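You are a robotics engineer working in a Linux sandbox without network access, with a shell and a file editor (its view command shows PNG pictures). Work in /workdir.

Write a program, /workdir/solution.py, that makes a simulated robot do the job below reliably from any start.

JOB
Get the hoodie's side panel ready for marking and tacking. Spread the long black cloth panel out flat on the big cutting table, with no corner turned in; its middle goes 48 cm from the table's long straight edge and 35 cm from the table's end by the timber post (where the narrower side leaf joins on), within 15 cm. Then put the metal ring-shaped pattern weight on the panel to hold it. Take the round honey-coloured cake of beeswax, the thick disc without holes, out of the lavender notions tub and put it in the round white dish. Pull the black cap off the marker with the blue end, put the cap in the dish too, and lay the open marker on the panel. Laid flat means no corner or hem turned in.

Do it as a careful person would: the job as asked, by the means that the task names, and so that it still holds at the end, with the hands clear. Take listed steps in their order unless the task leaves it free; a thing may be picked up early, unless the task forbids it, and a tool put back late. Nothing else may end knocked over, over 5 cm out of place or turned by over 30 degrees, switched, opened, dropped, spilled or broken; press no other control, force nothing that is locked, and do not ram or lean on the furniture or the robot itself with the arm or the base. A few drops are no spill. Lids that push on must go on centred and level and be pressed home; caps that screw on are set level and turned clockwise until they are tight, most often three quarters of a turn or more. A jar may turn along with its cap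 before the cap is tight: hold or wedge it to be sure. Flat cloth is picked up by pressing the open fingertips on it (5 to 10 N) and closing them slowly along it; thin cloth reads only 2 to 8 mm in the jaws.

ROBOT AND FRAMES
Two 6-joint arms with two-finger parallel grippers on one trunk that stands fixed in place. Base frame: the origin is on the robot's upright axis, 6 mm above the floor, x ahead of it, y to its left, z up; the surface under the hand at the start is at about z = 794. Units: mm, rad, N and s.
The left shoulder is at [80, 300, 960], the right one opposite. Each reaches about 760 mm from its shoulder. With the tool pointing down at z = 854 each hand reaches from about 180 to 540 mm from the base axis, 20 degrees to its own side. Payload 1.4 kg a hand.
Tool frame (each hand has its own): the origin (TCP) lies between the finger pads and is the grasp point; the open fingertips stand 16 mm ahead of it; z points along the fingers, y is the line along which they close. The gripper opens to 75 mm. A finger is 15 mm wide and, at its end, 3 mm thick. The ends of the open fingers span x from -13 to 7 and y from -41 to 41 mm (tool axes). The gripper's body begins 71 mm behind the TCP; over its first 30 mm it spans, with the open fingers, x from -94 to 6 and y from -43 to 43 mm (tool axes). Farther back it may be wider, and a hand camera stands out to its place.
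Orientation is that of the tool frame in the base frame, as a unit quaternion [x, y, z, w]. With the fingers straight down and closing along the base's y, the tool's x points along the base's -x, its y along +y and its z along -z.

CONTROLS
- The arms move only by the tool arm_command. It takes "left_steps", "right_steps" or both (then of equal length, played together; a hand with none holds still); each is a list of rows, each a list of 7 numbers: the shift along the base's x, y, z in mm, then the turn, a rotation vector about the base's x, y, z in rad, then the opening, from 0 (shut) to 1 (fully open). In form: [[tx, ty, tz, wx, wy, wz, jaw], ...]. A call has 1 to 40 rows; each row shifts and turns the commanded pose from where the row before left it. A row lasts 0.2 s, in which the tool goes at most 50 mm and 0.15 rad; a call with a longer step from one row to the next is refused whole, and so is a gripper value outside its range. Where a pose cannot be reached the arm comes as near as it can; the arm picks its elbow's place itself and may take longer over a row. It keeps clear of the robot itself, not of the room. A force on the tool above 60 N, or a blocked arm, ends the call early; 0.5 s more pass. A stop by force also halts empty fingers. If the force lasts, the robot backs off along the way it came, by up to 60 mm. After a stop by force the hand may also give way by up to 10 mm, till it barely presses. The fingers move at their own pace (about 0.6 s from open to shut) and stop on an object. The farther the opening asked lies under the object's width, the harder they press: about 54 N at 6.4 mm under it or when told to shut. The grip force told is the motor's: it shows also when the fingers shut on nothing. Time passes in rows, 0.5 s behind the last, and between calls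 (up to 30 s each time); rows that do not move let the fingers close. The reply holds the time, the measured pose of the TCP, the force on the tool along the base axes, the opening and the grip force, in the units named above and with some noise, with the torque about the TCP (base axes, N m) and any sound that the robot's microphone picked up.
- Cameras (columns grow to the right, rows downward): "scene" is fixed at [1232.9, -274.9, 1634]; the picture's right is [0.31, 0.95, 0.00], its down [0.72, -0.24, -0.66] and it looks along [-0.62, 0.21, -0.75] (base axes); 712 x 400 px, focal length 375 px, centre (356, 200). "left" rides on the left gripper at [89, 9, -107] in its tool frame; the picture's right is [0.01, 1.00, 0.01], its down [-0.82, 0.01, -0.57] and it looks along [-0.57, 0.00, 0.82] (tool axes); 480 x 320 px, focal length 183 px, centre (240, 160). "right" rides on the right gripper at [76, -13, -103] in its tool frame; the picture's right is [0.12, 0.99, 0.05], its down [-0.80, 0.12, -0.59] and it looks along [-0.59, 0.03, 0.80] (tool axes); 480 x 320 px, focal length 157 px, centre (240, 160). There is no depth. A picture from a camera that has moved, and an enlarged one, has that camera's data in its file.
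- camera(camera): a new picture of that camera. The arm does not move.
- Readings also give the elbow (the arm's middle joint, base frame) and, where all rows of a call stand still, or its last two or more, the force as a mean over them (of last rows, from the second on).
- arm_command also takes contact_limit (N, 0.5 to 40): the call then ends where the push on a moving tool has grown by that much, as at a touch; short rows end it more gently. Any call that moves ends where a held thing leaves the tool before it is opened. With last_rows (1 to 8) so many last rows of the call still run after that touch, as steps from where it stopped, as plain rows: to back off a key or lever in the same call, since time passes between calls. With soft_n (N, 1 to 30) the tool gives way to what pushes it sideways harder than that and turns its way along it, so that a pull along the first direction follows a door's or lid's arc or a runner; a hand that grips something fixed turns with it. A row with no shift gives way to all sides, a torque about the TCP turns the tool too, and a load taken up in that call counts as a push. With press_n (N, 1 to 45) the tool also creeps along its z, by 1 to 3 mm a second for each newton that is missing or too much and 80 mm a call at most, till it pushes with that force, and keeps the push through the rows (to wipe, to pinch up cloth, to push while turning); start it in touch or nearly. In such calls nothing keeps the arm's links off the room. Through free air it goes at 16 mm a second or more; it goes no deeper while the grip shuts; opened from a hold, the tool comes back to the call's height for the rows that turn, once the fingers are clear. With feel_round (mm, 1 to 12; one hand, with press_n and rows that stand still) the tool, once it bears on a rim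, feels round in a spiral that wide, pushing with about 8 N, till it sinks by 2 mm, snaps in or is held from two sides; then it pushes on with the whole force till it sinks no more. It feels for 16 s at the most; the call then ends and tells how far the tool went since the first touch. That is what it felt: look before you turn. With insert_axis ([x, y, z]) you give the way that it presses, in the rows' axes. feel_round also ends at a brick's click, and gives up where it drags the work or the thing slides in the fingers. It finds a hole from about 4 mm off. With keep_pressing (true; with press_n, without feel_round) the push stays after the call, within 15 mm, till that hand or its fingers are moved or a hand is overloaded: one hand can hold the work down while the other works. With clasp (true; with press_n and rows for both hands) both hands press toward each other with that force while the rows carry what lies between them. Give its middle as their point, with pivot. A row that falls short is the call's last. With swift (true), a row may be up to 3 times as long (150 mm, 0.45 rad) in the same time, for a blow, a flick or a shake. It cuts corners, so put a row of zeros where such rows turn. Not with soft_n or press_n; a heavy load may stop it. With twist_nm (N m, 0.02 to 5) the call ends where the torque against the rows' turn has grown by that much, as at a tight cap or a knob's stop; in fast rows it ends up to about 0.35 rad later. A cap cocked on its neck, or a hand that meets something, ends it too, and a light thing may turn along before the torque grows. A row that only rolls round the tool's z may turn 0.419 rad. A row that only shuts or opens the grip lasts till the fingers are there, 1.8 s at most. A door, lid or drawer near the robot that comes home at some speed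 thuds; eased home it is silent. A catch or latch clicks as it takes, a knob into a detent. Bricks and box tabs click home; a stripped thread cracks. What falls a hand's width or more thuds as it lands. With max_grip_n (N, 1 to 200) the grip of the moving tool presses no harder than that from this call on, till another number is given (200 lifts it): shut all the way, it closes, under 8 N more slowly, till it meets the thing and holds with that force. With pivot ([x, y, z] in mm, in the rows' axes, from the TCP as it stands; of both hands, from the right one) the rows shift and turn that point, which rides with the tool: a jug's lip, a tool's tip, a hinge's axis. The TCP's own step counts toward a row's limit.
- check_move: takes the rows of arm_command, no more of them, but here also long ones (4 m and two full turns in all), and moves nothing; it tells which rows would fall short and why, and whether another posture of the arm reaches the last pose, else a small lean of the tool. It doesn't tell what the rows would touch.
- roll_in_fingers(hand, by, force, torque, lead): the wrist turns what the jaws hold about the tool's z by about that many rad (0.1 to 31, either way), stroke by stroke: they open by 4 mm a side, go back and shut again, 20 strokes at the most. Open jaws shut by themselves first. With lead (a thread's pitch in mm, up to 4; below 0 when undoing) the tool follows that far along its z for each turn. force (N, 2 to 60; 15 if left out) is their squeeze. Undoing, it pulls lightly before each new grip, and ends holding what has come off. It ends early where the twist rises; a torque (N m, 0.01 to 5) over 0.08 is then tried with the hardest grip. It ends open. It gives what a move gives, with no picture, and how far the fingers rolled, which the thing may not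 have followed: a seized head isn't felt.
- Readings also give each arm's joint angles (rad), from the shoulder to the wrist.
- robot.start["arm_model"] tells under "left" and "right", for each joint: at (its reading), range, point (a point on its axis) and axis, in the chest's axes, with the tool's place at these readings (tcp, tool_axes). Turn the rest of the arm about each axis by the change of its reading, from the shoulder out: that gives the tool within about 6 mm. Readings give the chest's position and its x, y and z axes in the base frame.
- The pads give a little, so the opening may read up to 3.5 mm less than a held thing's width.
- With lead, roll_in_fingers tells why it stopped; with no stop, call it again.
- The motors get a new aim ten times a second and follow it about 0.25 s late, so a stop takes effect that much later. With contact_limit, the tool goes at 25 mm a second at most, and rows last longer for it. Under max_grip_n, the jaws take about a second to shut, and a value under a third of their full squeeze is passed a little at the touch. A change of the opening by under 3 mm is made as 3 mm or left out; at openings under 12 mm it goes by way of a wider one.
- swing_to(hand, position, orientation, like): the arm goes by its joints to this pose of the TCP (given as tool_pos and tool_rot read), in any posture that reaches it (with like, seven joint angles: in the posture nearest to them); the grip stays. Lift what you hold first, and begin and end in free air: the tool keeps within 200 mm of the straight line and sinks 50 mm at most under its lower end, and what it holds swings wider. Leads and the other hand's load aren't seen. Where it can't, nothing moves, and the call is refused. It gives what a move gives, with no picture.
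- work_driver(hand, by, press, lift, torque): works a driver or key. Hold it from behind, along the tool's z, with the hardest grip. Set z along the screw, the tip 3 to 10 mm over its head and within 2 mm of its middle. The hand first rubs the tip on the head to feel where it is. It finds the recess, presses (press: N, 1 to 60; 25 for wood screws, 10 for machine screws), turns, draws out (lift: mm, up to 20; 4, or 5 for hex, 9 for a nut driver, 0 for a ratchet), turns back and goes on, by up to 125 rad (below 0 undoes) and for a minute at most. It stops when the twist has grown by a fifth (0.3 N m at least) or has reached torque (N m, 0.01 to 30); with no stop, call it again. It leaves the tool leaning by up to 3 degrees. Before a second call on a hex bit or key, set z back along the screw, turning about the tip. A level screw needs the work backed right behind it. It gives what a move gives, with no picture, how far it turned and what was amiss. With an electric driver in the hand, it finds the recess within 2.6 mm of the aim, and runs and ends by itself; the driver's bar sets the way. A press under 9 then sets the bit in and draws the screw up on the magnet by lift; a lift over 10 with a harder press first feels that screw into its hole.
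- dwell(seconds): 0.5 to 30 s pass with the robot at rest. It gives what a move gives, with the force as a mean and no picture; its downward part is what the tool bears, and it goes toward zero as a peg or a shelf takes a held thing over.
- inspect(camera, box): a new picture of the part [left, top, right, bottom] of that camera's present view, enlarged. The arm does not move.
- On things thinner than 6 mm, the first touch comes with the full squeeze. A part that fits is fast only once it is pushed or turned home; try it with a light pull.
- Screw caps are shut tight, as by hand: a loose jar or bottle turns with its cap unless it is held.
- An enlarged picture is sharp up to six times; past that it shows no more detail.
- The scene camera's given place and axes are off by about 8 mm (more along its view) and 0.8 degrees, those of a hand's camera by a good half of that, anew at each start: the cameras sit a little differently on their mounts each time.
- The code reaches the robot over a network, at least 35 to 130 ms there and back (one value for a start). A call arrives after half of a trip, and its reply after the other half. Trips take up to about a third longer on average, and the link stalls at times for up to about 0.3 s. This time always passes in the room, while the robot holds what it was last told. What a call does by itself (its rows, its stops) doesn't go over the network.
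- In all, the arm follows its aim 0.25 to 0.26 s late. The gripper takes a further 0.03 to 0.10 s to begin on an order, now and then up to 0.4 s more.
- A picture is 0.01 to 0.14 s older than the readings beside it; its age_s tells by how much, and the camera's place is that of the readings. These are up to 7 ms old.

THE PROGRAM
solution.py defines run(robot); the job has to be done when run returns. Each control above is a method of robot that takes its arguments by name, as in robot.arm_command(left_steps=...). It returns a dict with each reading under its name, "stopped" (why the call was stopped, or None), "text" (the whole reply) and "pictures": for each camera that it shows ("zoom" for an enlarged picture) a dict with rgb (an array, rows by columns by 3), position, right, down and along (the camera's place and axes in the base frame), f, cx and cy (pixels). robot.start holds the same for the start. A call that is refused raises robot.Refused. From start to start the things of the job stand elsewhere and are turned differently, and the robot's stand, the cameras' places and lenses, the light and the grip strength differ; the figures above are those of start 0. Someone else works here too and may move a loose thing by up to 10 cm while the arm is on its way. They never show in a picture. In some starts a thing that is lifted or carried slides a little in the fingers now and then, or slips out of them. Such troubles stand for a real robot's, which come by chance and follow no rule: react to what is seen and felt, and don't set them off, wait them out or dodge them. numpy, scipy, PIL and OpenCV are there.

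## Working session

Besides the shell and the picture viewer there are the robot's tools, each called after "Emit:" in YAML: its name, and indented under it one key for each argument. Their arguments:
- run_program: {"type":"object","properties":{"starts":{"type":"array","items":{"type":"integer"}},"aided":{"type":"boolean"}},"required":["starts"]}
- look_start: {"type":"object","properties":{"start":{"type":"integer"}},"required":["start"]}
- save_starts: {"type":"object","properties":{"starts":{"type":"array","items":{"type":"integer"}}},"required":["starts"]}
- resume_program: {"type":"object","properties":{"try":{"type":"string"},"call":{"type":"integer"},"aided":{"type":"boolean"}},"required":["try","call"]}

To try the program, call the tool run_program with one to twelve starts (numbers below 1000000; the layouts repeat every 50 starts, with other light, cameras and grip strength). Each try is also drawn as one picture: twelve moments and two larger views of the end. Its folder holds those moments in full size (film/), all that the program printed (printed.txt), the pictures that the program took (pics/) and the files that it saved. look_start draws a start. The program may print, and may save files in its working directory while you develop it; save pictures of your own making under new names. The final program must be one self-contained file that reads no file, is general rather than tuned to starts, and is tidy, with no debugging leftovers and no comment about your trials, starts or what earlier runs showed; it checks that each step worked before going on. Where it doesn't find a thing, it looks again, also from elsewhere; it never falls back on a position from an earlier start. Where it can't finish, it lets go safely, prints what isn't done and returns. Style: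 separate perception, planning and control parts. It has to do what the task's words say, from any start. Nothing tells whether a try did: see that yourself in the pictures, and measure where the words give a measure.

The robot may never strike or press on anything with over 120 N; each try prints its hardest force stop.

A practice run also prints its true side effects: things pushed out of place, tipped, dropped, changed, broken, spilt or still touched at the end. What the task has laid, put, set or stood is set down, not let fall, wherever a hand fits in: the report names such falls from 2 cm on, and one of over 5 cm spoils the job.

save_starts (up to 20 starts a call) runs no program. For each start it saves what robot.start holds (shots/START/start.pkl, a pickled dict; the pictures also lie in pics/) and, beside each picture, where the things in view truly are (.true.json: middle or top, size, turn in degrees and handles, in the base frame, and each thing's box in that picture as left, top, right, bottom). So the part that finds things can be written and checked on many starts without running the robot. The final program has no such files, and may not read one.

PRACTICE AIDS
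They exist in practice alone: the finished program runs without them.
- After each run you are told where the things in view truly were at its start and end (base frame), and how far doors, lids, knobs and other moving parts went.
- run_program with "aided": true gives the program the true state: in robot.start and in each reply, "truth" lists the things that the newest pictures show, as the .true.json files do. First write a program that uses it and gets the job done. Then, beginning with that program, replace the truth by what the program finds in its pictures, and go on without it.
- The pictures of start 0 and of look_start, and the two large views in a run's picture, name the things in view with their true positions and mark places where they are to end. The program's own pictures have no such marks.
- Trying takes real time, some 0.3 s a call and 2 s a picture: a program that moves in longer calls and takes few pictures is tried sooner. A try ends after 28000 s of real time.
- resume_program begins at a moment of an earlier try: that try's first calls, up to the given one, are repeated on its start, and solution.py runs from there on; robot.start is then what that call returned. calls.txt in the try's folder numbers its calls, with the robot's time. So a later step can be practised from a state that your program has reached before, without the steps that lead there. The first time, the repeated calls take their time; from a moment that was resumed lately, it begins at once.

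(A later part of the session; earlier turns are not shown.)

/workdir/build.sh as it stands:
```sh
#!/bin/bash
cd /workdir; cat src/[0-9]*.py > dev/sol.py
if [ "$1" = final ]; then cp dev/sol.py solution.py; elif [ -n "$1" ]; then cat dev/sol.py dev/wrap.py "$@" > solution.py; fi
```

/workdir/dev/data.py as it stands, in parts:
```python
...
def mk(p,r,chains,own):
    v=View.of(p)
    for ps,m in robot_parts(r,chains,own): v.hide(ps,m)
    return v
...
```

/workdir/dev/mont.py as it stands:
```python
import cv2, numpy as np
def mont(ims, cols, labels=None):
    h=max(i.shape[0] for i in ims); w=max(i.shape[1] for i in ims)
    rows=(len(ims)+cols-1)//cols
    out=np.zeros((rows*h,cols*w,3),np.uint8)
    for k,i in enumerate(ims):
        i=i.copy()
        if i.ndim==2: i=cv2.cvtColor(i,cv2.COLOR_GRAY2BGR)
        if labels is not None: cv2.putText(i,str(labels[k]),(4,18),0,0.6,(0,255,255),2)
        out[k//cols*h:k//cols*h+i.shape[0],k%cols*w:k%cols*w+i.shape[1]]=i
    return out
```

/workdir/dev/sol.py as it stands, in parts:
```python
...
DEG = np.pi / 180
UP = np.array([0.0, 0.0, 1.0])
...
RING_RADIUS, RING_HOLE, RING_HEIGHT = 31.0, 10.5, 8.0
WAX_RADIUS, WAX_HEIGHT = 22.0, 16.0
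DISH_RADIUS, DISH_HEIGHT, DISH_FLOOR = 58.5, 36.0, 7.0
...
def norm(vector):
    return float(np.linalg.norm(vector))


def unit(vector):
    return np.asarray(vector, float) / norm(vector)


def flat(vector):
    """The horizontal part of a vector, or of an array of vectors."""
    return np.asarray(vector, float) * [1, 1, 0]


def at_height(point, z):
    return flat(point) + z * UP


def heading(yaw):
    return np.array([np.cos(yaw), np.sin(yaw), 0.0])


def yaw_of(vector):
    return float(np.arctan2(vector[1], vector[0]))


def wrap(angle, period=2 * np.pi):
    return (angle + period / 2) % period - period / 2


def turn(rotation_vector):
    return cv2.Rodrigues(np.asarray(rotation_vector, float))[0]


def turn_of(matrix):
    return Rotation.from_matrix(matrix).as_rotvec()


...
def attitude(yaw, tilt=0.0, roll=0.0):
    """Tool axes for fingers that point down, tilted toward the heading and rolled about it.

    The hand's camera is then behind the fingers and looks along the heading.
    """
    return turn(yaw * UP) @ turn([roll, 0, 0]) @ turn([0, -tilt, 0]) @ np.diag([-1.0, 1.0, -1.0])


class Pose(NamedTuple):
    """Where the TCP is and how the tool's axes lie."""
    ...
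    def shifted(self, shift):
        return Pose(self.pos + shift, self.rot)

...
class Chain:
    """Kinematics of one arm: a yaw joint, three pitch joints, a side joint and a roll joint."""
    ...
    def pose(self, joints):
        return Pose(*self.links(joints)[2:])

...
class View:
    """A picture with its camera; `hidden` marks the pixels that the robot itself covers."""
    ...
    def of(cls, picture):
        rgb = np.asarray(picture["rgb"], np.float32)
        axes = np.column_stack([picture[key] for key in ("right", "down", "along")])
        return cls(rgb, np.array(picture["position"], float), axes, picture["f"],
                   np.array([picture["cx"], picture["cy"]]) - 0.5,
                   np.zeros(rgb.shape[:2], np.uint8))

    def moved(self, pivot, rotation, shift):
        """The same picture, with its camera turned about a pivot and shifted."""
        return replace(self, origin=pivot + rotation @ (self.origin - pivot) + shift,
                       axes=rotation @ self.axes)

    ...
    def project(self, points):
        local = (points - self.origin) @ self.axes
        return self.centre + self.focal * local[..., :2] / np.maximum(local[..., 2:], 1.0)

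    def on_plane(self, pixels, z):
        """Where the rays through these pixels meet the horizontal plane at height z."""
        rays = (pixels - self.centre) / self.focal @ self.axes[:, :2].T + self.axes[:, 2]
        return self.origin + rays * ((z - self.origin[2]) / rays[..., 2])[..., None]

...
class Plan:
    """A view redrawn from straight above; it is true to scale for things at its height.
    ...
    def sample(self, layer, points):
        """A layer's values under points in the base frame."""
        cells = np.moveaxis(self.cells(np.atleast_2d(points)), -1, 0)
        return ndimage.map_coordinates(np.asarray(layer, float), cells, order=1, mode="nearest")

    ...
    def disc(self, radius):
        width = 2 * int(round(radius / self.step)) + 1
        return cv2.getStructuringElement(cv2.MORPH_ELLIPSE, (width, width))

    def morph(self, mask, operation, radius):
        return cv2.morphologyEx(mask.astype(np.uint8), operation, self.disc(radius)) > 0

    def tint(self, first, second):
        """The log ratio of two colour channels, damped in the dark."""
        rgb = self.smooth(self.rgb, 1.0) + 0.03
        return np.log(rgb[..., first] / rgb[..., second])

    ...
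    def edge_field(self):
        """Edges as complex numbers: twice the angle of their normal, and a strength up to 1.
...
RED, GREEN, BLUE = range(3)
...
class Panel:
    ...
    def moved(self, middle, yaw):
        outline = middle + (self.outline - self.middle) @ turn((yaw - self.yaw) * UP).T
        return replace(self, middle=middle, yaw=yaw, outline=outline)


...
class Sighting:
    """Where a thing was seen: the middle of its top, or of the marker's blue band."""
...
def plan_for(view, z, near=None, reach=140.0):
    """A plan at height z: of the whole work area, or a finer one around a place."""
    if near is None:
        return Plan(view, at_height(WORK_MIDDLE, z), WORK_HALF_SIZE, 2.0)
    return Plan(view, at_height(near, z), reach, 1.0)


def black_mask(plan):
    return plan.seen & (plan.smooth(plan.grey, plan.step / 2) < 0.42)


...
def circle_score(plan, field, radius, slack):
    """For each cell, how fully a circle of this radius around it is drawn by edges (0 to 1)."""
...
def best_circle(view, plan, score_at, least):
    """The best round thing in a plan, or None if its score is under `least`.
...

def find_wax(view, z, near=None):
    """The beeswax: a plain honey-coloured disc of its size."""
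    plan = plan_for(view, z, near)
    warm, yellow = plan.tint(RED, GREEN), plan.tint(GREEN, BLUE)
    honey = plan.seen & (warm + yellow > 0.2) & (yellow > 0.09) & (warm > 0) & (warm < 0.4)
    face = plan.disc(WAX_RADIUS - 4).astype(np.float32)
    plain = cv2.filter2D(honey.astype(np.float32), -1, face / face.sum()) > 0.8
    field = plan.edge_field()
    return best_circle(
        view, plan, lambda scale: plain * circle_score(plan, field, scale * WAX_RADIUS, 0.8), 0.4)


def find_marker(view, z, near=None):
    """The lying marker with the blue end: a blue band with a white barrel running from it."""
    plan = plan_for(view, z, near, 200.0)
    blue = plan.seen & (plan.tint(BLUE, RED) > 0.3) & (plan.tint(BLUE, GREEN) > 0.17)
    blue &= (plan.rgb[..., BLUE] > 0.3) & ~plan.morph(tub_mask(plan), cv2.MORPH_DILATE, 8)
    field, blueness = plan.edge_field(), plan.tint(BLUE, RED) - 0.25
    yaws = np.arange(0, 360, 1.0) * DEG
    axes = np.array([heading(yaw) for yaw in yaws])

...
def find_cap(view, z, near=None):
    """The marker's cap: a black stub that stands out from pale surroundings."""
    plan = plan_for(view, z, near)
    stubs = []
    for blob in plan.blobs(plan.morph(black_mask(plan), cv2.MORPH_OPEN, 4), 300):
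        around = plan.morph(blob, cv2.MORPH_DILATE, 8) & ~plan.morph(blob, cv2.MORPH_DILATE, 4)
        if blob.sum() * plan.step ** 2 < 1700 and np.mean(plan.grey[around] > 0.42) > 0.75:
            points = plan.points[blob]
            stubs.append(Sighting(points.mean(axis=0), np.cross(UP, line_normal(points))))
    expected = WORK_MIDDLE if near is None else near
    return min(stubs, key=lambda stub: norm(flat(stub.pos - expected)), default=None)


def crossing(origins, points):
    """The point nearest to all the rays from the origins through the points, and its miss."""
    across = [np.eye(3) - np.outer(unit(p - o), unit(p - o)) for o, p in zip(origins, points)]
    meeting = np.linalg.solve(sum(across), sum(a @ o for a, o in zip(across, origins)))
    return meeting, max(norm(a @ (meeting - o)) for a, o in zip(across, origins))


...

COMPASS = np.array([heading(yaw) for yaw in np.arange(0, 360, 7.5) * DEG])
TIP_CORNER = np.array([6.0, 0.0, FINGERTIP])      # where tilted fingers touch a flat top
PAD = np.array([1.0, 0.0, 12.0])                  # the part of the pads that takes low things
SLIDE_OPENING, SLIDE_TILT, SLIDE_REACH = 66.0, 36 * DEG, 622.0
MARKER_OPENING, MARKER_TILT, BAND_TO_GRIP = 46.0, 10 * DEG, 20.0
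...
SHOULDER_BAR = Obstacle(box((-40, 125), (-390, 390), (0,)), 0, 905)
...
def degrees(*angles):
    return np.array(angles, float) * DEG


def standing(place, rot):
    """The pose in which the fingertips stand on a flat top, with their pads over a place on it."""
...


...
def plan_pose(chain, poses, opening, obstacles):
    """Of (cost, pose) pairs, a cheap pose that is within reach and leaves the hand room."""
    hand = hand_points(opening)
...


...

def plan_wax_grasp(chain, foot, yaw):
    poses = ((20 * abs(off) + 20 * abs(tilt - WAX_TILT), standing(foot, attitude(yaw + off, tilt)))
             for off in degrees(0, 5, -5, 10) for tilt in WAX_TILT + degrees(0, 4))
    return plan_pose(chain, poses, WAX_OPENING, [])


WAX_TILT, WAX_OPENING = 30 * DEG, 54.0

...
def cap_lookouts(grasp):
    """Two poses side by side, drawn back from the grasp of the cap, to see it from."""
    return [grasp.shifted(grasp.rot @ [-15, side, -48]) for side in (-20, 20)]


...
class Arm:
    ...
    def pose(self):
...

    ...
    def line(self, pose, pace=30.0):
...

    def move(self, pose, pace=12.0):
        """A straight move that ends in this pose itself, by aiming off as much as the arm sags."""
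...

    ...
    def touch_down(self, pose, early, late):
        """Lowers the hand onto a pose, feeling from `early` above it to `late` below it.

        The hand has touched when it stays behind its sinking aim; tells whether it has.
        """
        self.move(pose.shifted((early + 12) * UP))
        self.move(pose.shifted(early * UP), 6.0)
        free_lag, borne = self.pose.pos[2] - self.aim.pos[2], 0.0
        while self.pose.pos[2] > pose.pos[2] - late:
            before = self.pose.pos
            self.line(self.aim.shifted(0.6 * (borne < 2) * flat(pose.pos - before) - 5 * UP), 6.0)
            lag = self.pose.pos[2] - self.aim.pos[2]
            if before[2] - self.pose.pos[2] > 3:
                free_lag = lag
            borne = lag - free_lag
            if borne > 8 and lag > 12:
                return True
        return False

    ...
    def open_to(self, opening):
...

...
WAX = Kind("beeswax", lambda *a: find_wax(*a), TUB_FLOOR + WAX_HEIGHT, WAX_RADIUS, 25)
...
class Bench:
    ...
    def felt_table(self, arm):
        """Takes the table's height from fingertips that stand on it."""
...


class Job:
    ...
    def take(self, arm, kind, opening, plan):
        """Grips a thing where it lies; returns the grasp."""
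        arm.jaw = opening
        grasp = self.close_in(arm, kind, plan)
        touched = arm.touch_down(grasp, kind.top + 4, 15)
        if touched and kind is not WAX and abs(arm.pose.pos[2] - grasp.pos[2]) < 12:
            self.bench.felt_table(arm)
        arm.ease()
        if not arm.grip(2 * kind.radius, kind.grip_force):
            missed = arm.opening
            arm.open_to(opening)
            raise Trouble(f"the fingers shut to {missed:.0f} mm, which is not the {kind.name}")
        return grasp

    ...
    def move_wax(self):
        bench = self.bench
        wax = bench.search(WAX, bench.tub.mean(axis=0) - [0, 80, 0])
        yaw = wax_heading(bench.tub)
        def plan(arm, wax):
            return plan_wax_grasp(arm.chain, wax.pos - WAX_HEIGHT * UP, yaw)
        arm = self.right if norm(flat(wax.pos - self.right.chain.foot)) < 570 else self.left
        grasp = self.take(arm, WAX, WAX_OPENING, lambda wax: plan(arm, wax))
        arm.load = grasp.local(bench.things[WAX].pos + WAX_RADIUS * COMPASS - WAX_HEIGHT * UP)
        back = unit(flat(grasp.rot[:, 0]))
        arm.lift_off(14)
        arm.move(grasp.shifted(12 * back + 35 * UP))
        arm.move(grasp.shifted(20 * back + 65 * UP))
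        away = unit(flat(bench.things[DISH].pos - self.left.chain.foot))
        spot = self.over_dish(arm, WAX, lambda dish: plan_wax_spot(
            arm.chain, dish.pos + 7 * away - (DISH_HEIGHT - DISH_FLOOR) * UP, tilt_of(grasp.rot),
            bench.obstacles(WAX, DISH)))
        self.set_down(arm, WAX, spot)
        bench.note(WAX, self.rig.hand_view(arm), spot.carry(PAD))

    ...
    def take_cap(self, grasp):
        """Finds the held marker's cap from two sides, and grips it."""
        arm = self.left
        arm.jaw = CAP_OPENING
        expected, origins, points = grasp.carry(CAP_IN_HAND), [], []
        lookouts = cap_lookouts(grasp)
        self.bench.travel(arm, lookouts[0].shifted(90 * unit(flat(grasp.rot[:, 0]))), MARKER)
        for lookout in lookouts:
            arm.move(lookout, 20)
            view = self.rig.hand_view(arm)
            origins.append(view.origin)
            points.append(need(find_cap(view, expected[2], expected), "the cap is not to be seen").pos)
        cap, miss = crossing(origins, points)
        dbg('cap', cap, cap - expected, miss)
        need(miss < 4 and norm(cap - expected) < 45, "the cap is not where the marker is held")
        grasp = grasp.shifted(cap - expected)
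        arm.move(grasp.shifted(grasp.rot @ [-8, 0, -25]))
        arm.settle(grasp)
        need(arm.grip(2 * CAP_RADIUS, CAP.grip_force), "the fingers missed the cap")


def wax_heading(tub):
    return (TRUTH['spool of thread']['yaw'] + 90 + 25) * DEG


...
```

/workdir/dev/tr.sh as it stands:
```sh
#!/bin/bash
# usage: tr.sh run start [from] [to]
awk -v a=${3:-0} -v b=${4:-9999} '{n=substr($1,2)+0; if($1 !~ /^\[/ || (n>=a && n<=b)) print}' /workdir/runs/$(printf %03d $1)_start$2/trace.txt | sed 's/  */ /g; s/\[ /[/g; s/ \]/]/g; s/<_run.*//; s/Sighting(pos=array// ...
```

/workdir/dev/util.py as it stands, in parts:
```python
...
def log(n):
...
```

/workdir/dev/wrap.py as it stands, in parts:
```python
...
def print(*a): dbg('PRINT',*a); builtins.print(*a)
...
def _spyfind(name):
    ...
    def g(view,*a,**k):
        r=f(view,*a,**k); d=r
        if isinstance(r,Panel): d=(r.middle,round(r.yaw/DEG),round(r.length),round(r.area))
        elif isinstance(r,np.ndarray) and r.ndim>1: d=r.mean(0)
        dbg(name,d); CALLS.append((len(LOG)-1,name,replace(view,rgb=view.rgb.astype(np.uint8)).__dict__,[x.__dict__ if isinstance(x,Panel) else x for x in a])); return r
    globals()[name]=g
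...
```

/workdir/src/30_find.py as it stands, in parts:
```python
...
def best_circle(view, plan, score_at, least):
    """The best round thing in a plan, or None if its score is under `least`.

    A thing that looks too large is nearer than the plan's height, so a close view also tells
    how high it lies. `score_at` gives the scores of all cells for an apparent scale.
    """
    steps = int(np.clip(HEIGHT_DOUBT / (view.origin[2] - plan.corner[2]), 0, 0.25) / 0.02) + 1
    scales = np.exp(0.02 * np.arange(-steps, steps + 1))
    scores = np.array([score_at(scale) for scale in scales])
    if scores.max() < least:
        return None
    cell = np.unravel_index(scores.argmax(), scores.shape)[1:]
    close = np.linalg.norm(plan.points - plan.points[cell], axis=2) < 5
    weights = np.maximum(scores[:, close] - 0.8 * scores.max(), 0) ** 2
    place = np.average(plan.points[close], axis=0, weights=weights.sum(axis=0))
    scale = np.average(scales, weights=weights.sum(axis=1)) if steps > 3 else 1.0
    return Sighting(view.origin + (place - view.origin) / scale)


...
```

```bash
cd /workdir && sed -i 's/isinstance(x,Panel) else x for x in a/isinstance(x,(Panel,Edge)) else x for x in a/' dev/wrap.py && dev/tr.sh 10 0 42 | cut -c1-118 | head -95; ls runs/010_start0/pics | tail -4
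```

```text
[42] t=72 r n=1 [340.4 -124.3 864.4] lag [2. -1.1 3.8] [0.2 -0.3 -0.2] o 75.0 line<travel<close_in<take<weight_panel
[43] find_ring ([351.3, -129.1, 798.9])
[44] t=74 r n=1 [346.3 -132.3 860.4] lag [0.1 -0.2 2.9] [-0. -0.1 -0.3] o 75.0 line<travel<close_in<take<weight_panel
[45] find_ring ([377.7, -212.6, 798.3])
[46] t=76 r n=6 [369.9 -212.4 882.9] lag [-2.1 1.7 -4.] [-0.2 0.3 0.4] o 75.0 travel<close_in<take<weight_panel
[47] find_ring ([375.7, -214.6, 799.8])
[48] t=78 r n=1 [370.3 -214.7 863.3] lag [0.2 1.5 4.9] [0.1 -0.5 -0.1] o 75.0 line<travel<close_in<take<weight_panel
[49] find_ring ([375.7, -214.6, 799.3])
[50] t=79 r n=3 [370.8 -216.4 830.4] lag [1. 1.2 3.4] [-0.1 -0.5 -0.4] o 75.0 move<touch_down<take<weight_panel
[51] t=80 r n=2 [370.3 -217.1 821.] lag [1.2 0.3 4.5] [-0. -0.3 -0.3] o 75.0 move<touch_down<take<weight_panel
[52] t=81 r n=1 [370.4 -216.7 816.1] lag [1.4 0.1 4.6] [-0. -0.3 -0.3] o 75.0 line<touch_down<take<weight_panel
[53] t=82 r n=1 [369.6 -217.1 810.7] lag [0.9 -0.6 4.2] [0. -0.4 -0.3] o 75.0 line<touch_down<take<weight_panel
[54] t=83 r n=1 [369.8 -217.3 810.3] lag [0.8 -1.4 8.8] [0. -0.4 -0.3] o 74.8 line<touch_down<take<weight_panel
[55] t=84 r n=1 [370. -217.1 809.7] lag [1. -1.2 13.2] [-0.1 -0.4 -0.3] o 74.8 line<touch_down<take<weight_panel
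[56] t=84 r n=1 [369.9 -217.2 810.1] lag [0.9 -1.3 7.6] [-0.1 -0.4 -0.3] o 74.8 line<ease<take<weight_panel
[57] t=86 r n=4 [370.4 -217.9 810.] lag [1.4 -2. 7.5] [-0.3 -0.5 -0.4] o 60.5 grip<take<weight_panel
[58] t=87 r n=3 [365.4 -219.6 811.7] lag [-5. -1.7 -6.3] [-0.4 1.2 -0.1] o 60.5 lift_off<weight_panel
[59] t=88 r n=2 [367.5 -218.7 833.4] lag [-7.9 -2.5 -7.9] [-0.5 1.9 -0.2] o 60.5 move<lift_off<weight_panel
[60] t=94 r n=26 [655.8 -203.5 847.3] lag [-4.8 0.9 0.6] [-0.2 1.2 0.2] o 60.5 travel<over_panel<weight_panel
[61] match_panel (array([666.4, -203.5, 795.1]), 35, 336, 35752)
[62] t=95 r n=2 [657.5 -205.2 823.7] lag [-7.9 0.2 -9.4] [-0.3 1.9 0.1] o 60.5 move<touch_down<set_down<weight_panel
[63] t=96 r n=1 [662. -204.4 824.] lag [-6.5 0.2 -7.1] [-0.3 1.6 0.1] o 60.5 move<touch_down<set_down<weight_panel
[64] t=97 r n=1 [660.3 -204.6 818.4] lag [-7.3 0.1 -7.7] [-0.3 1.9 0.1] o 60.5 line<touch_down<set_down<weight_panel
[65] t=98 r n=1 [661.9 -204.3 817.7] lag [-5.9 0.3 -3.4] [-0.3 1.4 0.1] o 60.5 line<touch_down<set_down<weight_panel
[66] t=99 r n=1 [663.9 -203.9 815.3] lag [-3.9 0.7 -0.8] [-0.1 0.7 0.2] o 60.5 line<touch_down<set_down<weight_panel
[67] t=99 r n=1 [665.9 -203.3 815.1] lag [-1.9 1.3 4.] [-0.1 0.1 0.2] o 60.5 line<touch_down<set_down<weight_panel
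[68] t=100 r n=1 [668.2 -203.2 814.4] lag [0.4 1.4 8.3] [-0. -0.5 0.2] o 60.5 line<touch_down<set_down<weight_panel
[69] t=101 r n=1 [670. -203. 814.7] lag [2.2 1.6 13.6] [0.2 -0.9 0.1] o 60.5 line<touch_down<set_down<weight_panel
[70] t=102 r n=1 [670.1 -203. 815.1] lag [2.3 1.6 8.] [0.2 -0.9 0.1] o 60.5 line<ease<set_down<weight_panel
[71] t=103 r n=1 [670.3 -202.3 815.4] lag [2.5 2.3 8.3] [0.1 -0.9 0.2] o 70.6 open_to<set_down<weight_panel
[72] t=104 r n=3 [669.8 -202.1 819.5] lag [-0.5 0.2 -3.9] [-0. 0.2 0.] o 70.6 lift_off<set_down<weight_panel
[73] t=106 r n=4 [668.8 -202.6 851.8] lag [-2. -0.1 -12.5] [-0.2 1. -0.] o 70.6 move<lift_off<set_down<weight_panel
[74] find_ring ([676.1, -201.7, 805.])
[75] t=111 r n=22 [171.4 -602.4 997.3] lag [1.4 -2.4 -2.7] [-0.1 0.5 -0.3] o 70.6 travel<park<lookouts<search<move_wax
[76] t=116 l n=19 [327.4 91.1 958.9] lag [-2.6 1.1 0.8] [-0.4 -0. 0.1] o 75.0 travel<lookouts<search<move_wax
[77] find_wax ([477. , 33.7, 815.2])
[78] t=120 l n=19 [250.5 480.8 998.2] lag [0.5 0.8 -1.8] [0. 0.6 -0.1] o 75.0 travel<park<close_in<take<move_wax
[79] t=126 r n=25 [454. 22.3 904.1] lag [-0.8 0.4 8.1] [0.5 -0.3 -0.1] o 53.5 travel<close_in<take<move_wax
[80] find_wax ([475.3, 46.1, 806.7])
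[81] t=128 r n=1 [454.8 31.4 863.8] lag [1.7 -2.9 6.3] [0.4 -0.2 -0.] o 53.5 line<travel<close_in<take<move_wax
[82] find_wax ([473.6, 46.4, 808.6])
[83] t=129 r n=3 [467.8 43.6 844.5] lag [0.5 -3.3 5.3] [0.5 -0.2 0.1] o 53.5 move<touch_down<take<move_wax
[84] t=130 r n=2 [468.5 44.7 833.7] lag [-0.1 -2.6 5.6] [0.3 0. 0.2] o 53.5 move<touch_down<take<move_wax
[85] t=131 r n=1 [470.6 46.2 832.2] lag [1.7 -0.7 9.1] [0.8 -0.3 0.1] o 53.5 line<touch_down<take<move_wax
[86] t=132 r n=1 [470.5 45.9 826.5] lag [1.6 -1. 8.4] [0.7 -0.4 0.1] o 53.5 line<touch_down<take<move_wax
[87] t=133 r n=1 [472.3 48.5 825.5] lag [4.3 2.7 12.4] [1.2 -1. -0.1] o 53.5 line<touch_down<take<move_wax
[88] t=134 r n=1 [473.3 49. 825.3] lag [5.3 3.2 17.2] [1.5 -1.2 -0.2] o 53.5 line<touch_down<take<move_wax
[89] t=134 r n=1 [473.3 49.1 825.7] lag [5.3 3.3 11.6] [1.5 -1.2 -0.2] o 53.5 line<ease<take<move_wax
[90] t=136 r n=4 [472.9 49.4 824.9] lag [4.9 3.6 10.8] [1.5 -1.3 -0.2] o 40.5 grip<take<move_wax
[91] t=138 r n=4 [473.2 48.4 825.9] lag [0.3 -1. -7.] [-0.1 0.1 -0.] o 40.5 lift_off<move_wax
[92] t=139 r n=2 [470.6 45.8 832.7] lag [-2. -4.6 -13.2] [-1.1 1.2 -0.1] o 40.5 move<lift_off<move_wax
[93] t=140 r n=2 [461.4 39.7 853.] lag [1. -3.3 -4.6] [-0.5 0.6 -0.3] o 40.5 move<move_wax
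[94] t=141 r n=3 [451.6 35.2 871.] lag [1.2 -2.8 -8.1] [-0.3 0.6 -0.3] o 40.5 move<move_wax
[95] t=144 r n=11 [469.1 -129.2 877.5] lag [-0.9 -1.3 -5.4] [-0.5 1.1 -0.5] o 40.5 travel<over_dish<move_wax
[96] find_dish ([474.6, -111.8, 828.1])
[97] t=146 r n=4 [476.2 -120.8 848.] lag [0.6 -3.2 4.7] [-0.1 -0.2 -0.3] o 40.5 move<touch_down<set_down<move_wax
[98] t=147 r n=4 [475.3 -119. 826.5] lag [1.1 -3.4 5.3] [-0.1 -0.4 0.1] o 40.5 move<touch_down<set_down<move_wax
[99] t=148 r n=1 [479.1 -116.5 826.2] lag [5.3 -1. 10.] [0.4 -1.2 -0.] o 40.5 line<touch_down<set_down<move_wax
[100] t=149 r n=1 [483.1 -115. 826.5] lag [9.3 0.5 15.3] [0.8 -2.1 0.1] o 40.5 line<touch_down<set_down<move_wax
[101] t=150 r n=1 [483. -114.8 827.] lag [9.2 0.7 9.8] [0.8 -2.3 0.1] o 40.5 line<ease<set_down<move_wax
[102] t=151 r n=1 [479.5 -116.4 823.6] lag [5.7 -0.9 6.4] [0.4 -1.2 -0.] o 50.4 open_to<set_down<move_wax
[103] t=152 r n=3 [476.4 -118.4 823.6] lag [-3.1 -2. -8.] [-0.4 0.9 -0.1] o 50.4 lift_off<set_down<move_wax
[104] t=153 r n=4 [480.1 -116.4 868.3] lag [-2.5 -2. -8.3] [-0.3 0.8 -0.] o 50.4 move<lift_off<set_down<move_wax
[105] find_wax ([486. , -113.9, 806.5])
[106] t=156 r n=10 [408. -315.3 888.6] lag [4.6 -0.6 -1.3] [-0.6 0. -0.3] o 45.6 travel<close_in<take<open_marker
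[107] find_marker ([427.7, -302.3, 805.1]), axis=array([-0.9, -0.4, 0.]), capped=np.True_)
[108] t=157 r n=1 [411.3 -312.7 864.1] lag [3.3 -2.8 4.2] [-0.3 -0.7 -0.7] o 45.6 line<travel<close_in<take<open_marke
[109] find_marker ([427.4, -301.3, 805.1]), axis=array([-0.9, -0.4, 0.]), capped=np.True_)
[110] t=159 r n=3 [407.3 -309.2 837.5] lag [2.9 -3.2 3.9] [-0.3 -0.4 -0.6] o 45.6 move<touch_down<take<open_marker
[111] t=160 r n=2 [407.6 -309.1 826.9] lag [2.9 -3.5 4.9] [-0.4 -0. -0.6] o 45.6 move<touch_down<take<open_marker
[112] t=160 r n=1 [407.8 -309. 820.] lag [3. -3.5 3.] [-0.2 -0.4 -0.6] o 45.6 line<touch_down<take<open_marker
[113] t=161 r n=1 [406.7 -308.3 816.5] lag [2. -2.9 4.5] [-0.3 -0.6 -0.5] o 45.6 line<touch_down<take<open_marker
[114] t=162 r n=1 [407.5 -308.2 812.2] lag [2.2 -2.5 5.2] [-0.3 -0.6 -0.5] o 45.6 line<touch_down<take<open_marker
[115] t=163 r n=1 [408. -308.4 809.8] lag [2.5 -2.3 7.8] [-0.3 -0.6 -0.5] o 45.6 line<touch_down<take<open_marker
[116] t=164 r n=1 [408. -308.7 809.5] lag [2.5 -2.6 12.5] [-0.3 -0.6 -0.5] o 45.6 line<touch_down<take<open_marker
[117] t=164 r n=1 [407.8 -308.8 809.1] lag [2.3 -2.7 17.1] [-0.3 -0.6 -0.5] o 45.4 line<touch_down<take<open_marker
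[118] t=165 r n=1 [407.7 -308.4 809.5] lag [2.2 -2.3 11.5] [-0.3 -0.6 -0.5] o 45.6 line<ease<take<open_marker
[119] t=167 r n=4 [408.2 -308.3 809.5] lag [2.7 -2.2 11.5] [-0.3 -0.6 -0.5] o 14.1 grip<take<open_marker
[120] t=168 r n=4 [404.7 -309.8 811.2] lag [-3.5 -1.5 -6.3] [-0.1 0.9 -0.2] o 14.1 lift_off<open_marker
[121] t=169 r n=2 [409.4 -308.6 834.9] lag [-2.3 -1.8 -5.9] [-0.3 1. -0.4] o 14.1 move<lift_off<open_marker
[122] t=178 r n=34 [413.3 -306.8 852.5] lag [1.8 -1.4 1.7] [-0.3 0.2 0.1] o 14.1 travel<open_marker
[123] t=178 r n=1 [411.6 -305.5 849.9] lag [1.9 -1.4 0.9] [-0.2 0.2 0.2] o 14.1 move<settle<open_marker
[124] t=184 l n=23 [304.7 -142.3 905.8] lag [3.6 -1.6 5.5] [-0.3 -0.7 0.] o 46.0 travel<take_cap<open_marker
[125] t=186 l n=5 [352.6 -210.8 899.9] lag [0.9 0.3 5.1] [-0.4 -1. 0.2] o 46.0 move<take_cap<open_marker
[126] find_cap ([408.3, -116.1, 847.3]), axis=array([0.1, 1. , -0.]), capped=False)
[127] t=187 l n=3 [389.5 -195. 892.2] lag [1.1 -1.7 4.] [-0.6 -0.8 0.2] o 46.0 move<take_cap<open_marker
[128] find_cap None
[128] Traceback (most recent call last):
 File "solution.py", line 1558, in run
 try: (globals().get('main') or _run)(Spy(robot))
 ~~~~~~~~~~~~~~~~~~~~~~~~~~~~~~~^^^^^^^^^^^^
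 File "solution.py", line 1515, in run
 step()
 ~~~~^^
 File "solution.py", line 1474, in open_marker
149_left.json
149_left.png
151_left.json
151_left.png
```

View /workdir/runs/010_start0/film.png

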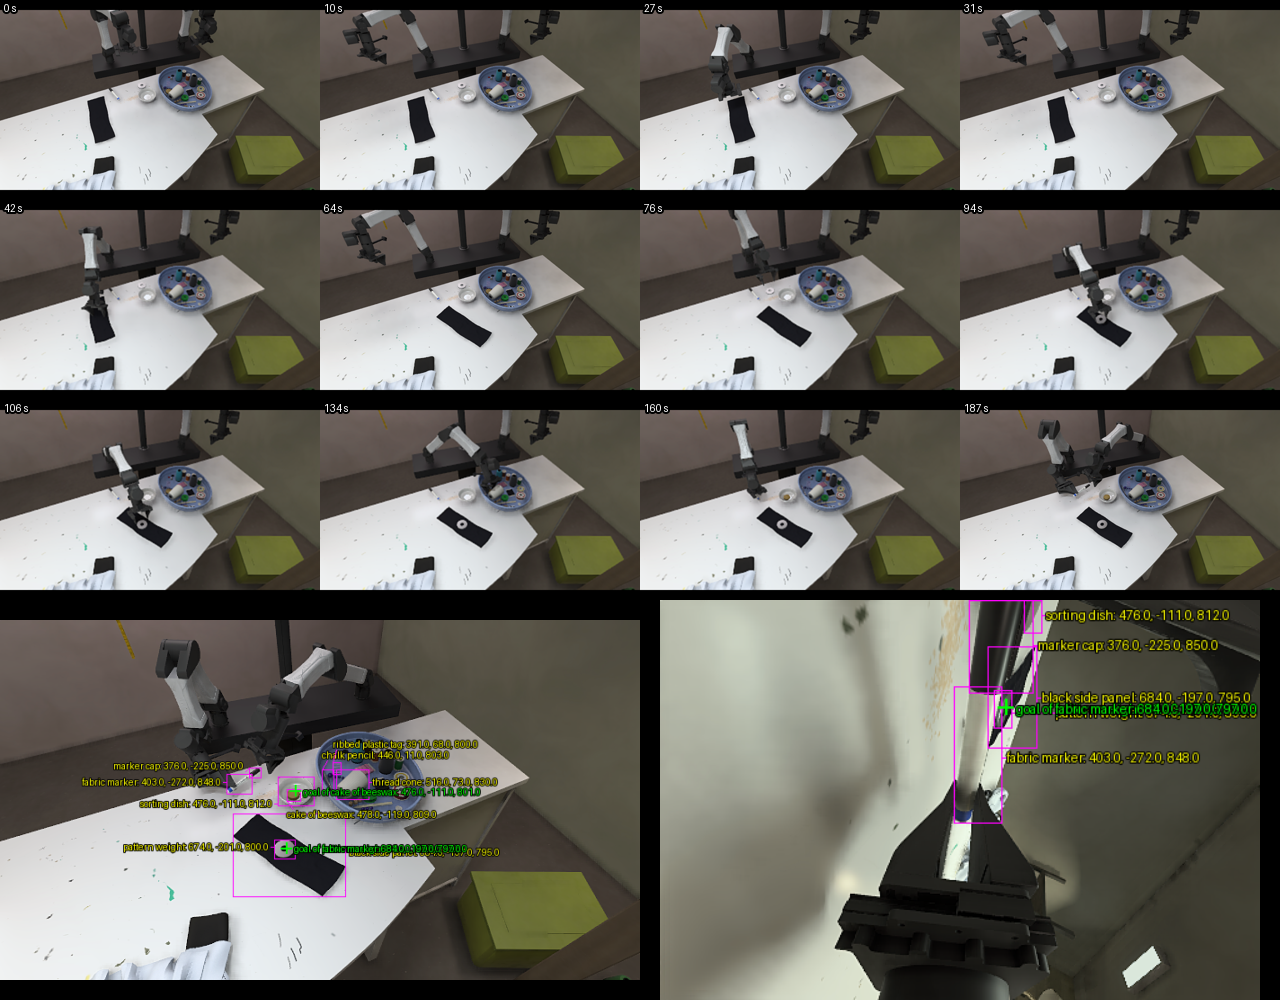

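```bash
cd /workdir/dev && python - <<'E'
from util import *
cv2.imwrite('../view/a.png',mont([cv2.imread(f'../runs/010_start0/pics/{n}_left.png') for n in (149,151)],2))
E
cd ..; dev/tr.sh 10 0 0 41 | grep -v '^ ' | cut -c1-110 | head -70 | grep -v "line<touch"
```

```text
[1] t=1 l n=2 [336.7 299.4 1015.4] lag [-3.5 -0.1 0.3] [0. 0.1 0.] o 75.0 line<get_ready
[2] t=2 r n=2 [301.2 -175.7 1017.1] lag [-2.1 -2.5 0.6] [0. 0.2 0.] o 75.0 line<get_ready
[3] t=5 l n=12 [251.2 480.9 999.3] lag [1.2 0.9 -0.7] [0.1 0.7 0.] o 75.0 travel<park<get_ready
[4] t=10 r n=21 [169.4 -599.2 1003.6] lag [-0.6 0.8 3.6] [-0.6 0.2 0.] o 75.0 travel<park<get_ready
[5] find_tub [507.1 134.5 846.]
[6] find_panel (array([555.9, -437.2, 795.]), 5, 333, 35640)
[7] t=15 l n=19 [399.2 70.1 956.5] lag [-0.2 -0.1 2.5] [-0.4 -0.2 -0.1] o 75.0 travel<calibrate<get_ready
[8] find_camera_shift [-5.4 -1.9 1.2]
[9] t=19 l n=19 [250.8 481.7 998.9] lag [0.8 1.7 -1.1] [0.3 0.6 -0.1] o 75.0 travel<park<calibrate<get_ready
[10] t=24 r n=19 [454.1 -185.3 958.3] lag [0.3 0.3 4.3] [0.3 -0.3 0.1] o 75.0 travel<calibrate<get_ready
[11] find_camera_shift [3.7 4.7 -3.5]
[12] t=26 r n=10 [427.1 -447.3 898.4] lag [0.8 0.2 3.4] [-0.2 -0.4 -0.2] o 75.0 travel<align_scene_camera<get_
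[13] match_panel (array([533.9, -438.9, 795.]), 5, 333, 35640)
[14] match_panel (array([557.9, -437. , 795.]), 5, 333, 35640)
[15] t=30 r n=13 [170.5 -601.9 997.1] lag [0.5 -1.9 -2.9] [-0. 0.2 -0.2] o 75.0 travel<park<see_panel<get_read
[16] find_panel (array([531.9, -439.1, 795.]), 5, 333, 35664)
[17] find_table_end [791.4 172.1 794.]
[18] find_panel (array([531.9, -439.1, 795.]), 5, 333, 35656)
[19] find_tub [483.7 132.5 846.]
[20] find_ring ([345. , -128.6, 802.])
[20] find_dish ([469.9, -120.9, 830.])
[20] find_marker ([423.3, -307.4, 806.]), axis=array([-0.9, -0.3, 0.]), capped=np.True_)
[21] t=37 r n=18 [526.2 -438.1 870.9] lag [0.1 -1.2 9.4] [0. -0.5 0.1] o 65.9 travel<drag<spread_panel
[22] match_panel (array([533.7, -435. , 795.]), 3, 333, 35656)
[23] t=38 r n=3 [527. -437.7 842.3] lag [1.1 -1.9 6.3] [-0. -0.3 -0.] o 65.9 move<touch_down<drag<spread_panel
[24] t=39 r n=2 [526.3 -436.4 834.3] lag [1.3 -1.4 7.1] [-0.1 -0.4 0.] o 65.9 move<touch_down<drag<spread_pane
[31] t=46 r n=5 [529.4 -438.3 811.5] lag [35.7 -11. 31.5] [-2.9 -8.4 0.1] o 65.9 push<drag<spread_panel
[33] t=55 r n=41 [665.3 -202.1 811.7] lag [27. -7.1 42.3] [0.1 -7.1 -0.5] o 65.9 push<drag<spread_panel
[34] t=57 r n=8 [664.9 -203.3 815.6] lag [-0.4 -1.2 -4.1] [-0.2 0.2 -0.3] o 65.9 lift_off<drag<spread_panel
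[35] t=59 r n=4 [663.7 -202.6 849.7] lag [-2. -1.7 -11.1] [-0.5 1.2 -0.5] o 65.9 move<lift_off<drag<spread_pan
[36] t=64 r n=22 [171.3 -603.7 997.7] lag [1.3 -3.7 -2.3] [-0. 0.4 -0.2] o 65.9 travel<park<see_panel<spread_p
[37] find_panel (array([666.4, -203.5, 797.6]), 35, 336, 35752)
[38] find_tub [483.7 132.4 848.6]
[39] find_ring ([345. , -128.6, 804.6])
[40] t=71 r n=25 [340.7 -133.6 892.4] lag [0.8 -2. -0.8] [-0.3 0.5 -0.2] o 75.0 travel<close_in<take<weight_pa
[41] find_ring ([343.4, -120.1, 802.])
<run_path>.Trouble: the cap is not to be seen

<run_path>.Trouble: the cap is not to be seen
```

View /workdir/view/a.png

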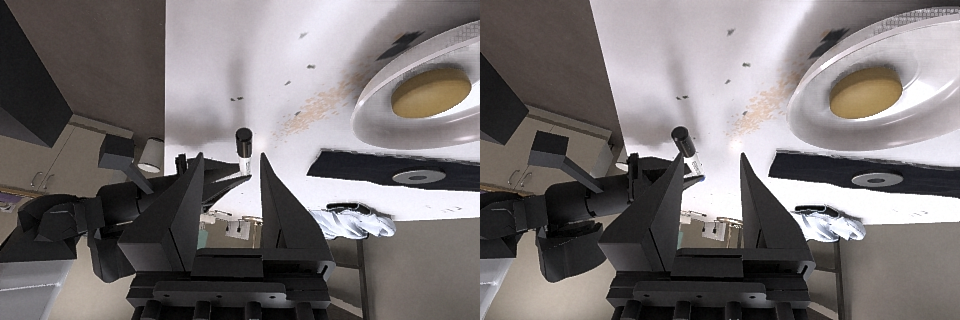

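```bash
cd /workdir/dev && python - <<'E'
from data import *
L=log(10);ims=[]
for i in (77,80,82):
    p=list(L[i][1]['pictures'].values())[0];v=View.of(p)
    pl=Plan(v,np.array([472,42,812.]),90,.4,3*DEG);ims.append(np.clip(pl.rgb[::-1,::-1,::-1]*200,0,255).astype(np.uint8))
cv2.imwrite('../view/a.png',mont(ims,3))
for i in (80,):
    for x in L[i][1]['truth']:
        if 'centre' in x and norm(np.array(x['centre'])-[470,40,806])<75: print(x)
E
```

```text
{'name': 'cake of beeswax', 'centre': [470.0, 40.0, 806.0], 'size': [44.0, 44.0, 16.0], 'yaw': -42.0, 'tilt': 0, 'foot_top_z': [798.0, 814.0]}
{'name': 'big purple bead', 'centre': [427.0, 28.0, 806.0], 'size': [19.0, 19.0, 17.0], 'yaw': -87.0, 'tilt': 0, 'foot_top_z': [798.0, 815.0]}
{'name': 'chalk pencil', 'centre': [446.0, 11.0, 803.0], 'size': [12.0, 10.0, 122.0], 'yaw': 96.0, 'tilt': 90, 'foot_top_z': [797.0, 810.0]}
{'name': 'purple bead', 'centre': [437.0, 44.0, 803.0], 'size': [11.0, 11.0, 10.0], 'yaw': -87.0, 'tilt': 0, 'foot_top_z': [798.0, 808.0]}
{'name': 'purple bead', 'centre': [442.0, 58.0, 803.0], 'size': [11.0, 11.0, 10.0], 'yaw': -87.0, 'tilt': 0, 'foot_top_z': [798.0, 808.0]}
{'name': 'thread cone', 'centre': [516.0, 73.0, 830.0], 'size': [72.0, 72.0, 105.0], 'yaw': 50.0, 'tilt': 95, 'foot_top_z': [783.0, 877.0]}
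{'name': 'purple bead', 'centre': [451.0, 68.0, 803.0], 'size': [11.0, 11.0, 10.0], 'yaw': -87.0, 'tilt': 0, 'foot_top_z': [798.0, 808.0]}
{'name': 'purple bead', 'centre': [464.0, 72.0, 803.0], 'size': [11.0, 11.0, 10.0], 'yaw': -87.0, 'tilt': 0, 'foot_top_z': [798.0, 808.0]}
```

View /workdir/view/a.png

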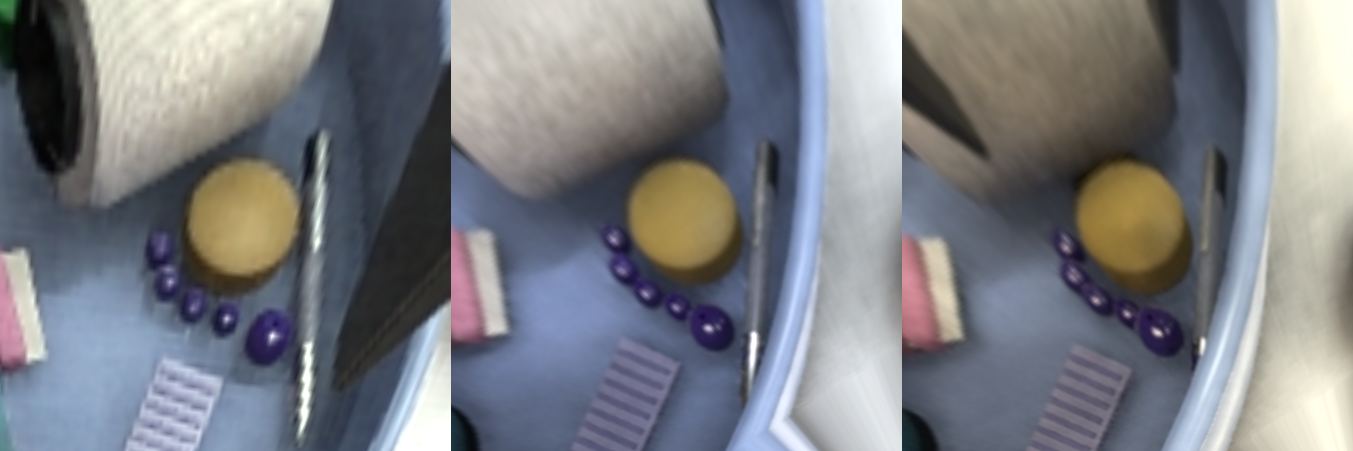

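```bash
cd /workdir && python - <<'E'
def sub(f,*pairs):
    s=open(f).read()
    for a,b in pairs:
        assert a in s,a
        s=s.replace(a,b,1)
    open(f,'w').write(s)
open('dev/ed.py','w').write('''def sub(f,*pairs):
    import glob
    f=glob.glob('/workdir/src/'+f+'*')[0]; s=open(f).read()
    for p in pairs:
        assert p[0] in s,p[0]
        if len(p)==2: s=s.replace(p[0],p[1],1)
        else:
            a=s.index(p[0]); b=s.index(p[1],a+1) if p[1] else len(s); s=s[:a]+p[2]+s[b:]
    open(f,'w').write(s)
''')
import sys; sys.path.insert(0,'dev')
from ed import sub
sub('30',('def find_wax','def find_marker','''def find_wax(view, z, near=None):
    """The beeswax: a plain honey-coloured disc. Its axis points to a bulky neighbour, if any."""
    plan = plan_for(view, z, near)
    warm, yellow = plan.tint(RED, GREEN), plan.tint(GREEN, BLUE)
    honey = plan.seen & (warm + yellow > 0.2) & (yellow > 0.09) & (warm > 0) & (warm < 0.4)
    face = plan.disc(WAX_RADIUS - 5).astype(np.float32)
    plain = cv2.filter2D(honey.astype(np.float32), -1, face / face.sum()) > 0.8
    field = plan.edge_field()
    wax = best_circle(
        view, plan, lambda scale: plain * circle_score(plan, field, scale * WAX_TOP_RADIUS, 0.8), 0.4)
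    if wax:
        around = np.arange(32, 56, 4)[:, None, None] * COMPASS
        points = view.on_plane(view.project(wax.pos), z) + around
        bulk = plan.morph(plan.seen & (warm + yellow > -0.12), cv2.MORPH_OPEN, 10)
        toward = plan.sample(bulk, points).mean(axis=0) @ COMPASS / len(COMPASS)
        wax.axis = unit(toward) if norm(toward) > 0.08 else None
    return wax


'''),
('cv2.MORPH_OPEN, 4), 300)','cv2.MORPH_OPEN, 4), 230)'),
('plan.morph(black_mask(plan), cv2.MORPH_OPEN, 4), 230','plan.morph(black, cv2.MORPH_OPEN, 4), 230'),
("    stubs = []\n","    black, stubs = plan.morph(black_mask(plan), cv2.MORPH_CLOSE, 2), []\n"),
('def crossing','''def find_held_cap(view, expected):
    """A point on the ray to the cap that is held in the air near a place, or None."""
    facing = turn(np.arccos(unit(view.origin - expected)[2])
                  * unit(np.cross(view.origin - expected, UP)))
    cap = find_cap(view.moved(expected, facing, 0), expected[2], expected)
    if cap and norm(cap.pos - expected) < 45:
        return Sighting(expected + facing.T @ (cap.pos - expected))
    return None


def crossing'''))
sub('10',('WAX_RADIUS, WAX_HEIGHT = 22.0, 16.0','WAX_RADIUS, WAX_TOP_RADIUS, WAX_HEIGHT = 22.0, 20.8, 16.0'),
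('def yaw_of','''COMPASS = np.array([heading(yaw) for yaw in np.arange(0, 360, 7.5) * DEG])


def yaw_of'''))
sub('40',('COMPASS = np.array([heading(yaw) for yaw in np.arange(0, 360, 7.5) * DEG])\n',''),
('def plan_wax_grasp','WAX_TILT, WAX_OPENING =','''def plan_wax_grasp(chain, wax, obstacles):
    """A grasp across the wax that faces its bulky neighbour, so that the fingers pass beside it."""
    foot = wax.pos - WAX_HEIGHT * UP
    if wax.axis is None:
        yaws = [(4 * abs(off), yaw_of(foot - chain.foot) + off) for off in np.arange(-90, 91, 10) * DEG]
    else:
        yaws = [(30 * abs(off), yaw_of(wax.axis) + off) for off in degrees(0, 5, -5, 10, -10)]
    poses = ((cost + 30 * abs(tilt - WAX_TILT), standing(foot, attitude(yaw, tilt)))
             for cost, yaw in yaws for tilt in WAX_TILT + degrees(0, 3, 6, -8))
    return plan_pose(chain, poses, WAX_OPENING, obstacles)


'''),
('[-15, side, -48]) for side in (-20, 20)','[-25, side, -48]) for side in (-22, 32)'))
sub('50',('''            before = self.pose.pos
            self.line(self.aim.shifted(0.6 * (borne < 2) * flat(pose.pos - before) - 5 * UP), 6.0)
''','''            before = self.pose.pos
            self.line(Pose(self.aim.pos + 0.7 * flat(pose.pos - before) - 5 * UP,
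                           turn(0.5 * turn_of(pose.rot @ self.pose.rot.T)) @ self.aim.rot), 6.0)
'''),
('''        self.move(pose.shifted(early * UP), 6.0)
''','''        self.move(pose.shifted(early * UP), 6.0)
        return self.sink(pose, late)

    def sink(self, pose, late):
'''))
sub('60',('''        yaw = wax_heading(bench.tub)
''','''        grasp = self.take(arm, WAX''','''
        def plan(arm, wax):
            return plan_wax_grasp(arm.chain, wax, [SHOULDER_BAR])
        arm = self.right if plan(self.right, wax) else self.left
'''),
('def wax_heading','def run',''),
('''            self.bench.felt_table(arm)
''','''            self.bench.felt_table(arm)
        if kind is WAX:
            arm.open_to(2 * kind.radius + 2)
            arm.sink(Pose(at_height(arm.pose.pos, grasp.pos[2]), grasp.rot), 10)
'''),
('find_cap(view, expected[2], expected)','find_held_cap(view, expected)'))
E
./build.sh dev/none.py; cd dev; python - <<'E'
from data import *
L=log(10)
for i in (77,80,82):
    v=View.of(list(L[i][1]['pictures'].values())[0]);w=find_wax(v,814,np.array([470,40,0]));print(w.pos,yaw_of(w.axis)/DEG)
for i in (126,128):
    v=View.of(list(L[i][1]['pictures'].values())[0]);print(find_held_cap(v,np.array([375,-225,848.])))
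    S=L[0][1];ch={h:Chain(S['arm_model'][h],np.array(S['chest position'])) for h in('left','right')}
    print(find_held_cap(mk(L[i][1]['pictures']['left'],L[i-1][1],ch,'left'),np.array([375,-225,848.])))
E
```

```text
[458.95  39.92 828.66] 35.29029633280131
[474.93  39.31 813.76] 30.24790227159168
[473.44  40.26 813.25] 32.11869350963048
Sighting(pos=array([ 370.37, -232.65,  856.15]), axis=None, capped=False)
None
None
None
```

```bash
cd /workdir/dev; sed -i 's/if steps > 3 else/if steps > 6 else/' ../src/30_find.py; python - <<'E'
from data import *
L=log(10);ims=[]
S=L[0][1];ch={h:Chain(S['arm_model'][h],np.array(S['chest position'])) for h in('left','right')}
for i in (126,128):
    view=mk(L[i][1]['pictures']['left'],L[i-1][1],ch,'left');expected=np.array([375,-225,848.])
    facing = turn(np.arccos(unit(view.origin - expected)[2]) * unit(np.cross(view.origin - expected, UP)))
    p=plan_for(view.moved(expected,facing,0),848,expected)
    im=np.clip(p.rgb[...,::-1]*200,0,255).astype(np.uint8).copy(); im[~p.seen]=im[~p.seen]//2+np.uint8([60,0,0]);ims+=[im,(p.grey<.42).astype(np.uint8)*255]
cv2.imwrite('../view/a.png',mont(ims,4))
E
```

```text
(no output)
```

View /workdir/view/a.png

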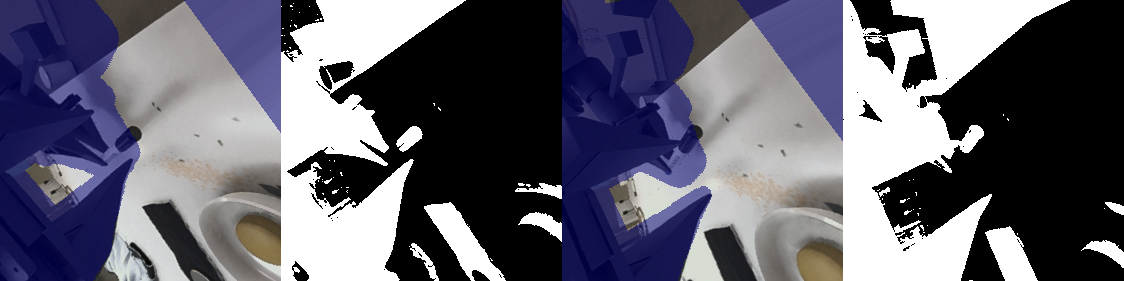

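```bash
cd /workdir/dev; python - <<'E'
from ed import sub
sub('30',("    cap = find_cap(view.moved(expected, facing, 0), expected[2], expected)\n","    view = replace(view.moved(expected, facing, 0), hidden=np.zeros_like(view.hidden))\n    cap = find_cap(view, expected[2], expected)\n"))
sub('40',('[-25, side, -48]) for side in (-22, 32)','[-42, side, -42]) for side in (-24, 30)'))
E
cd ..; ./build.sh dev/none.py
```

```text
(no output)
```

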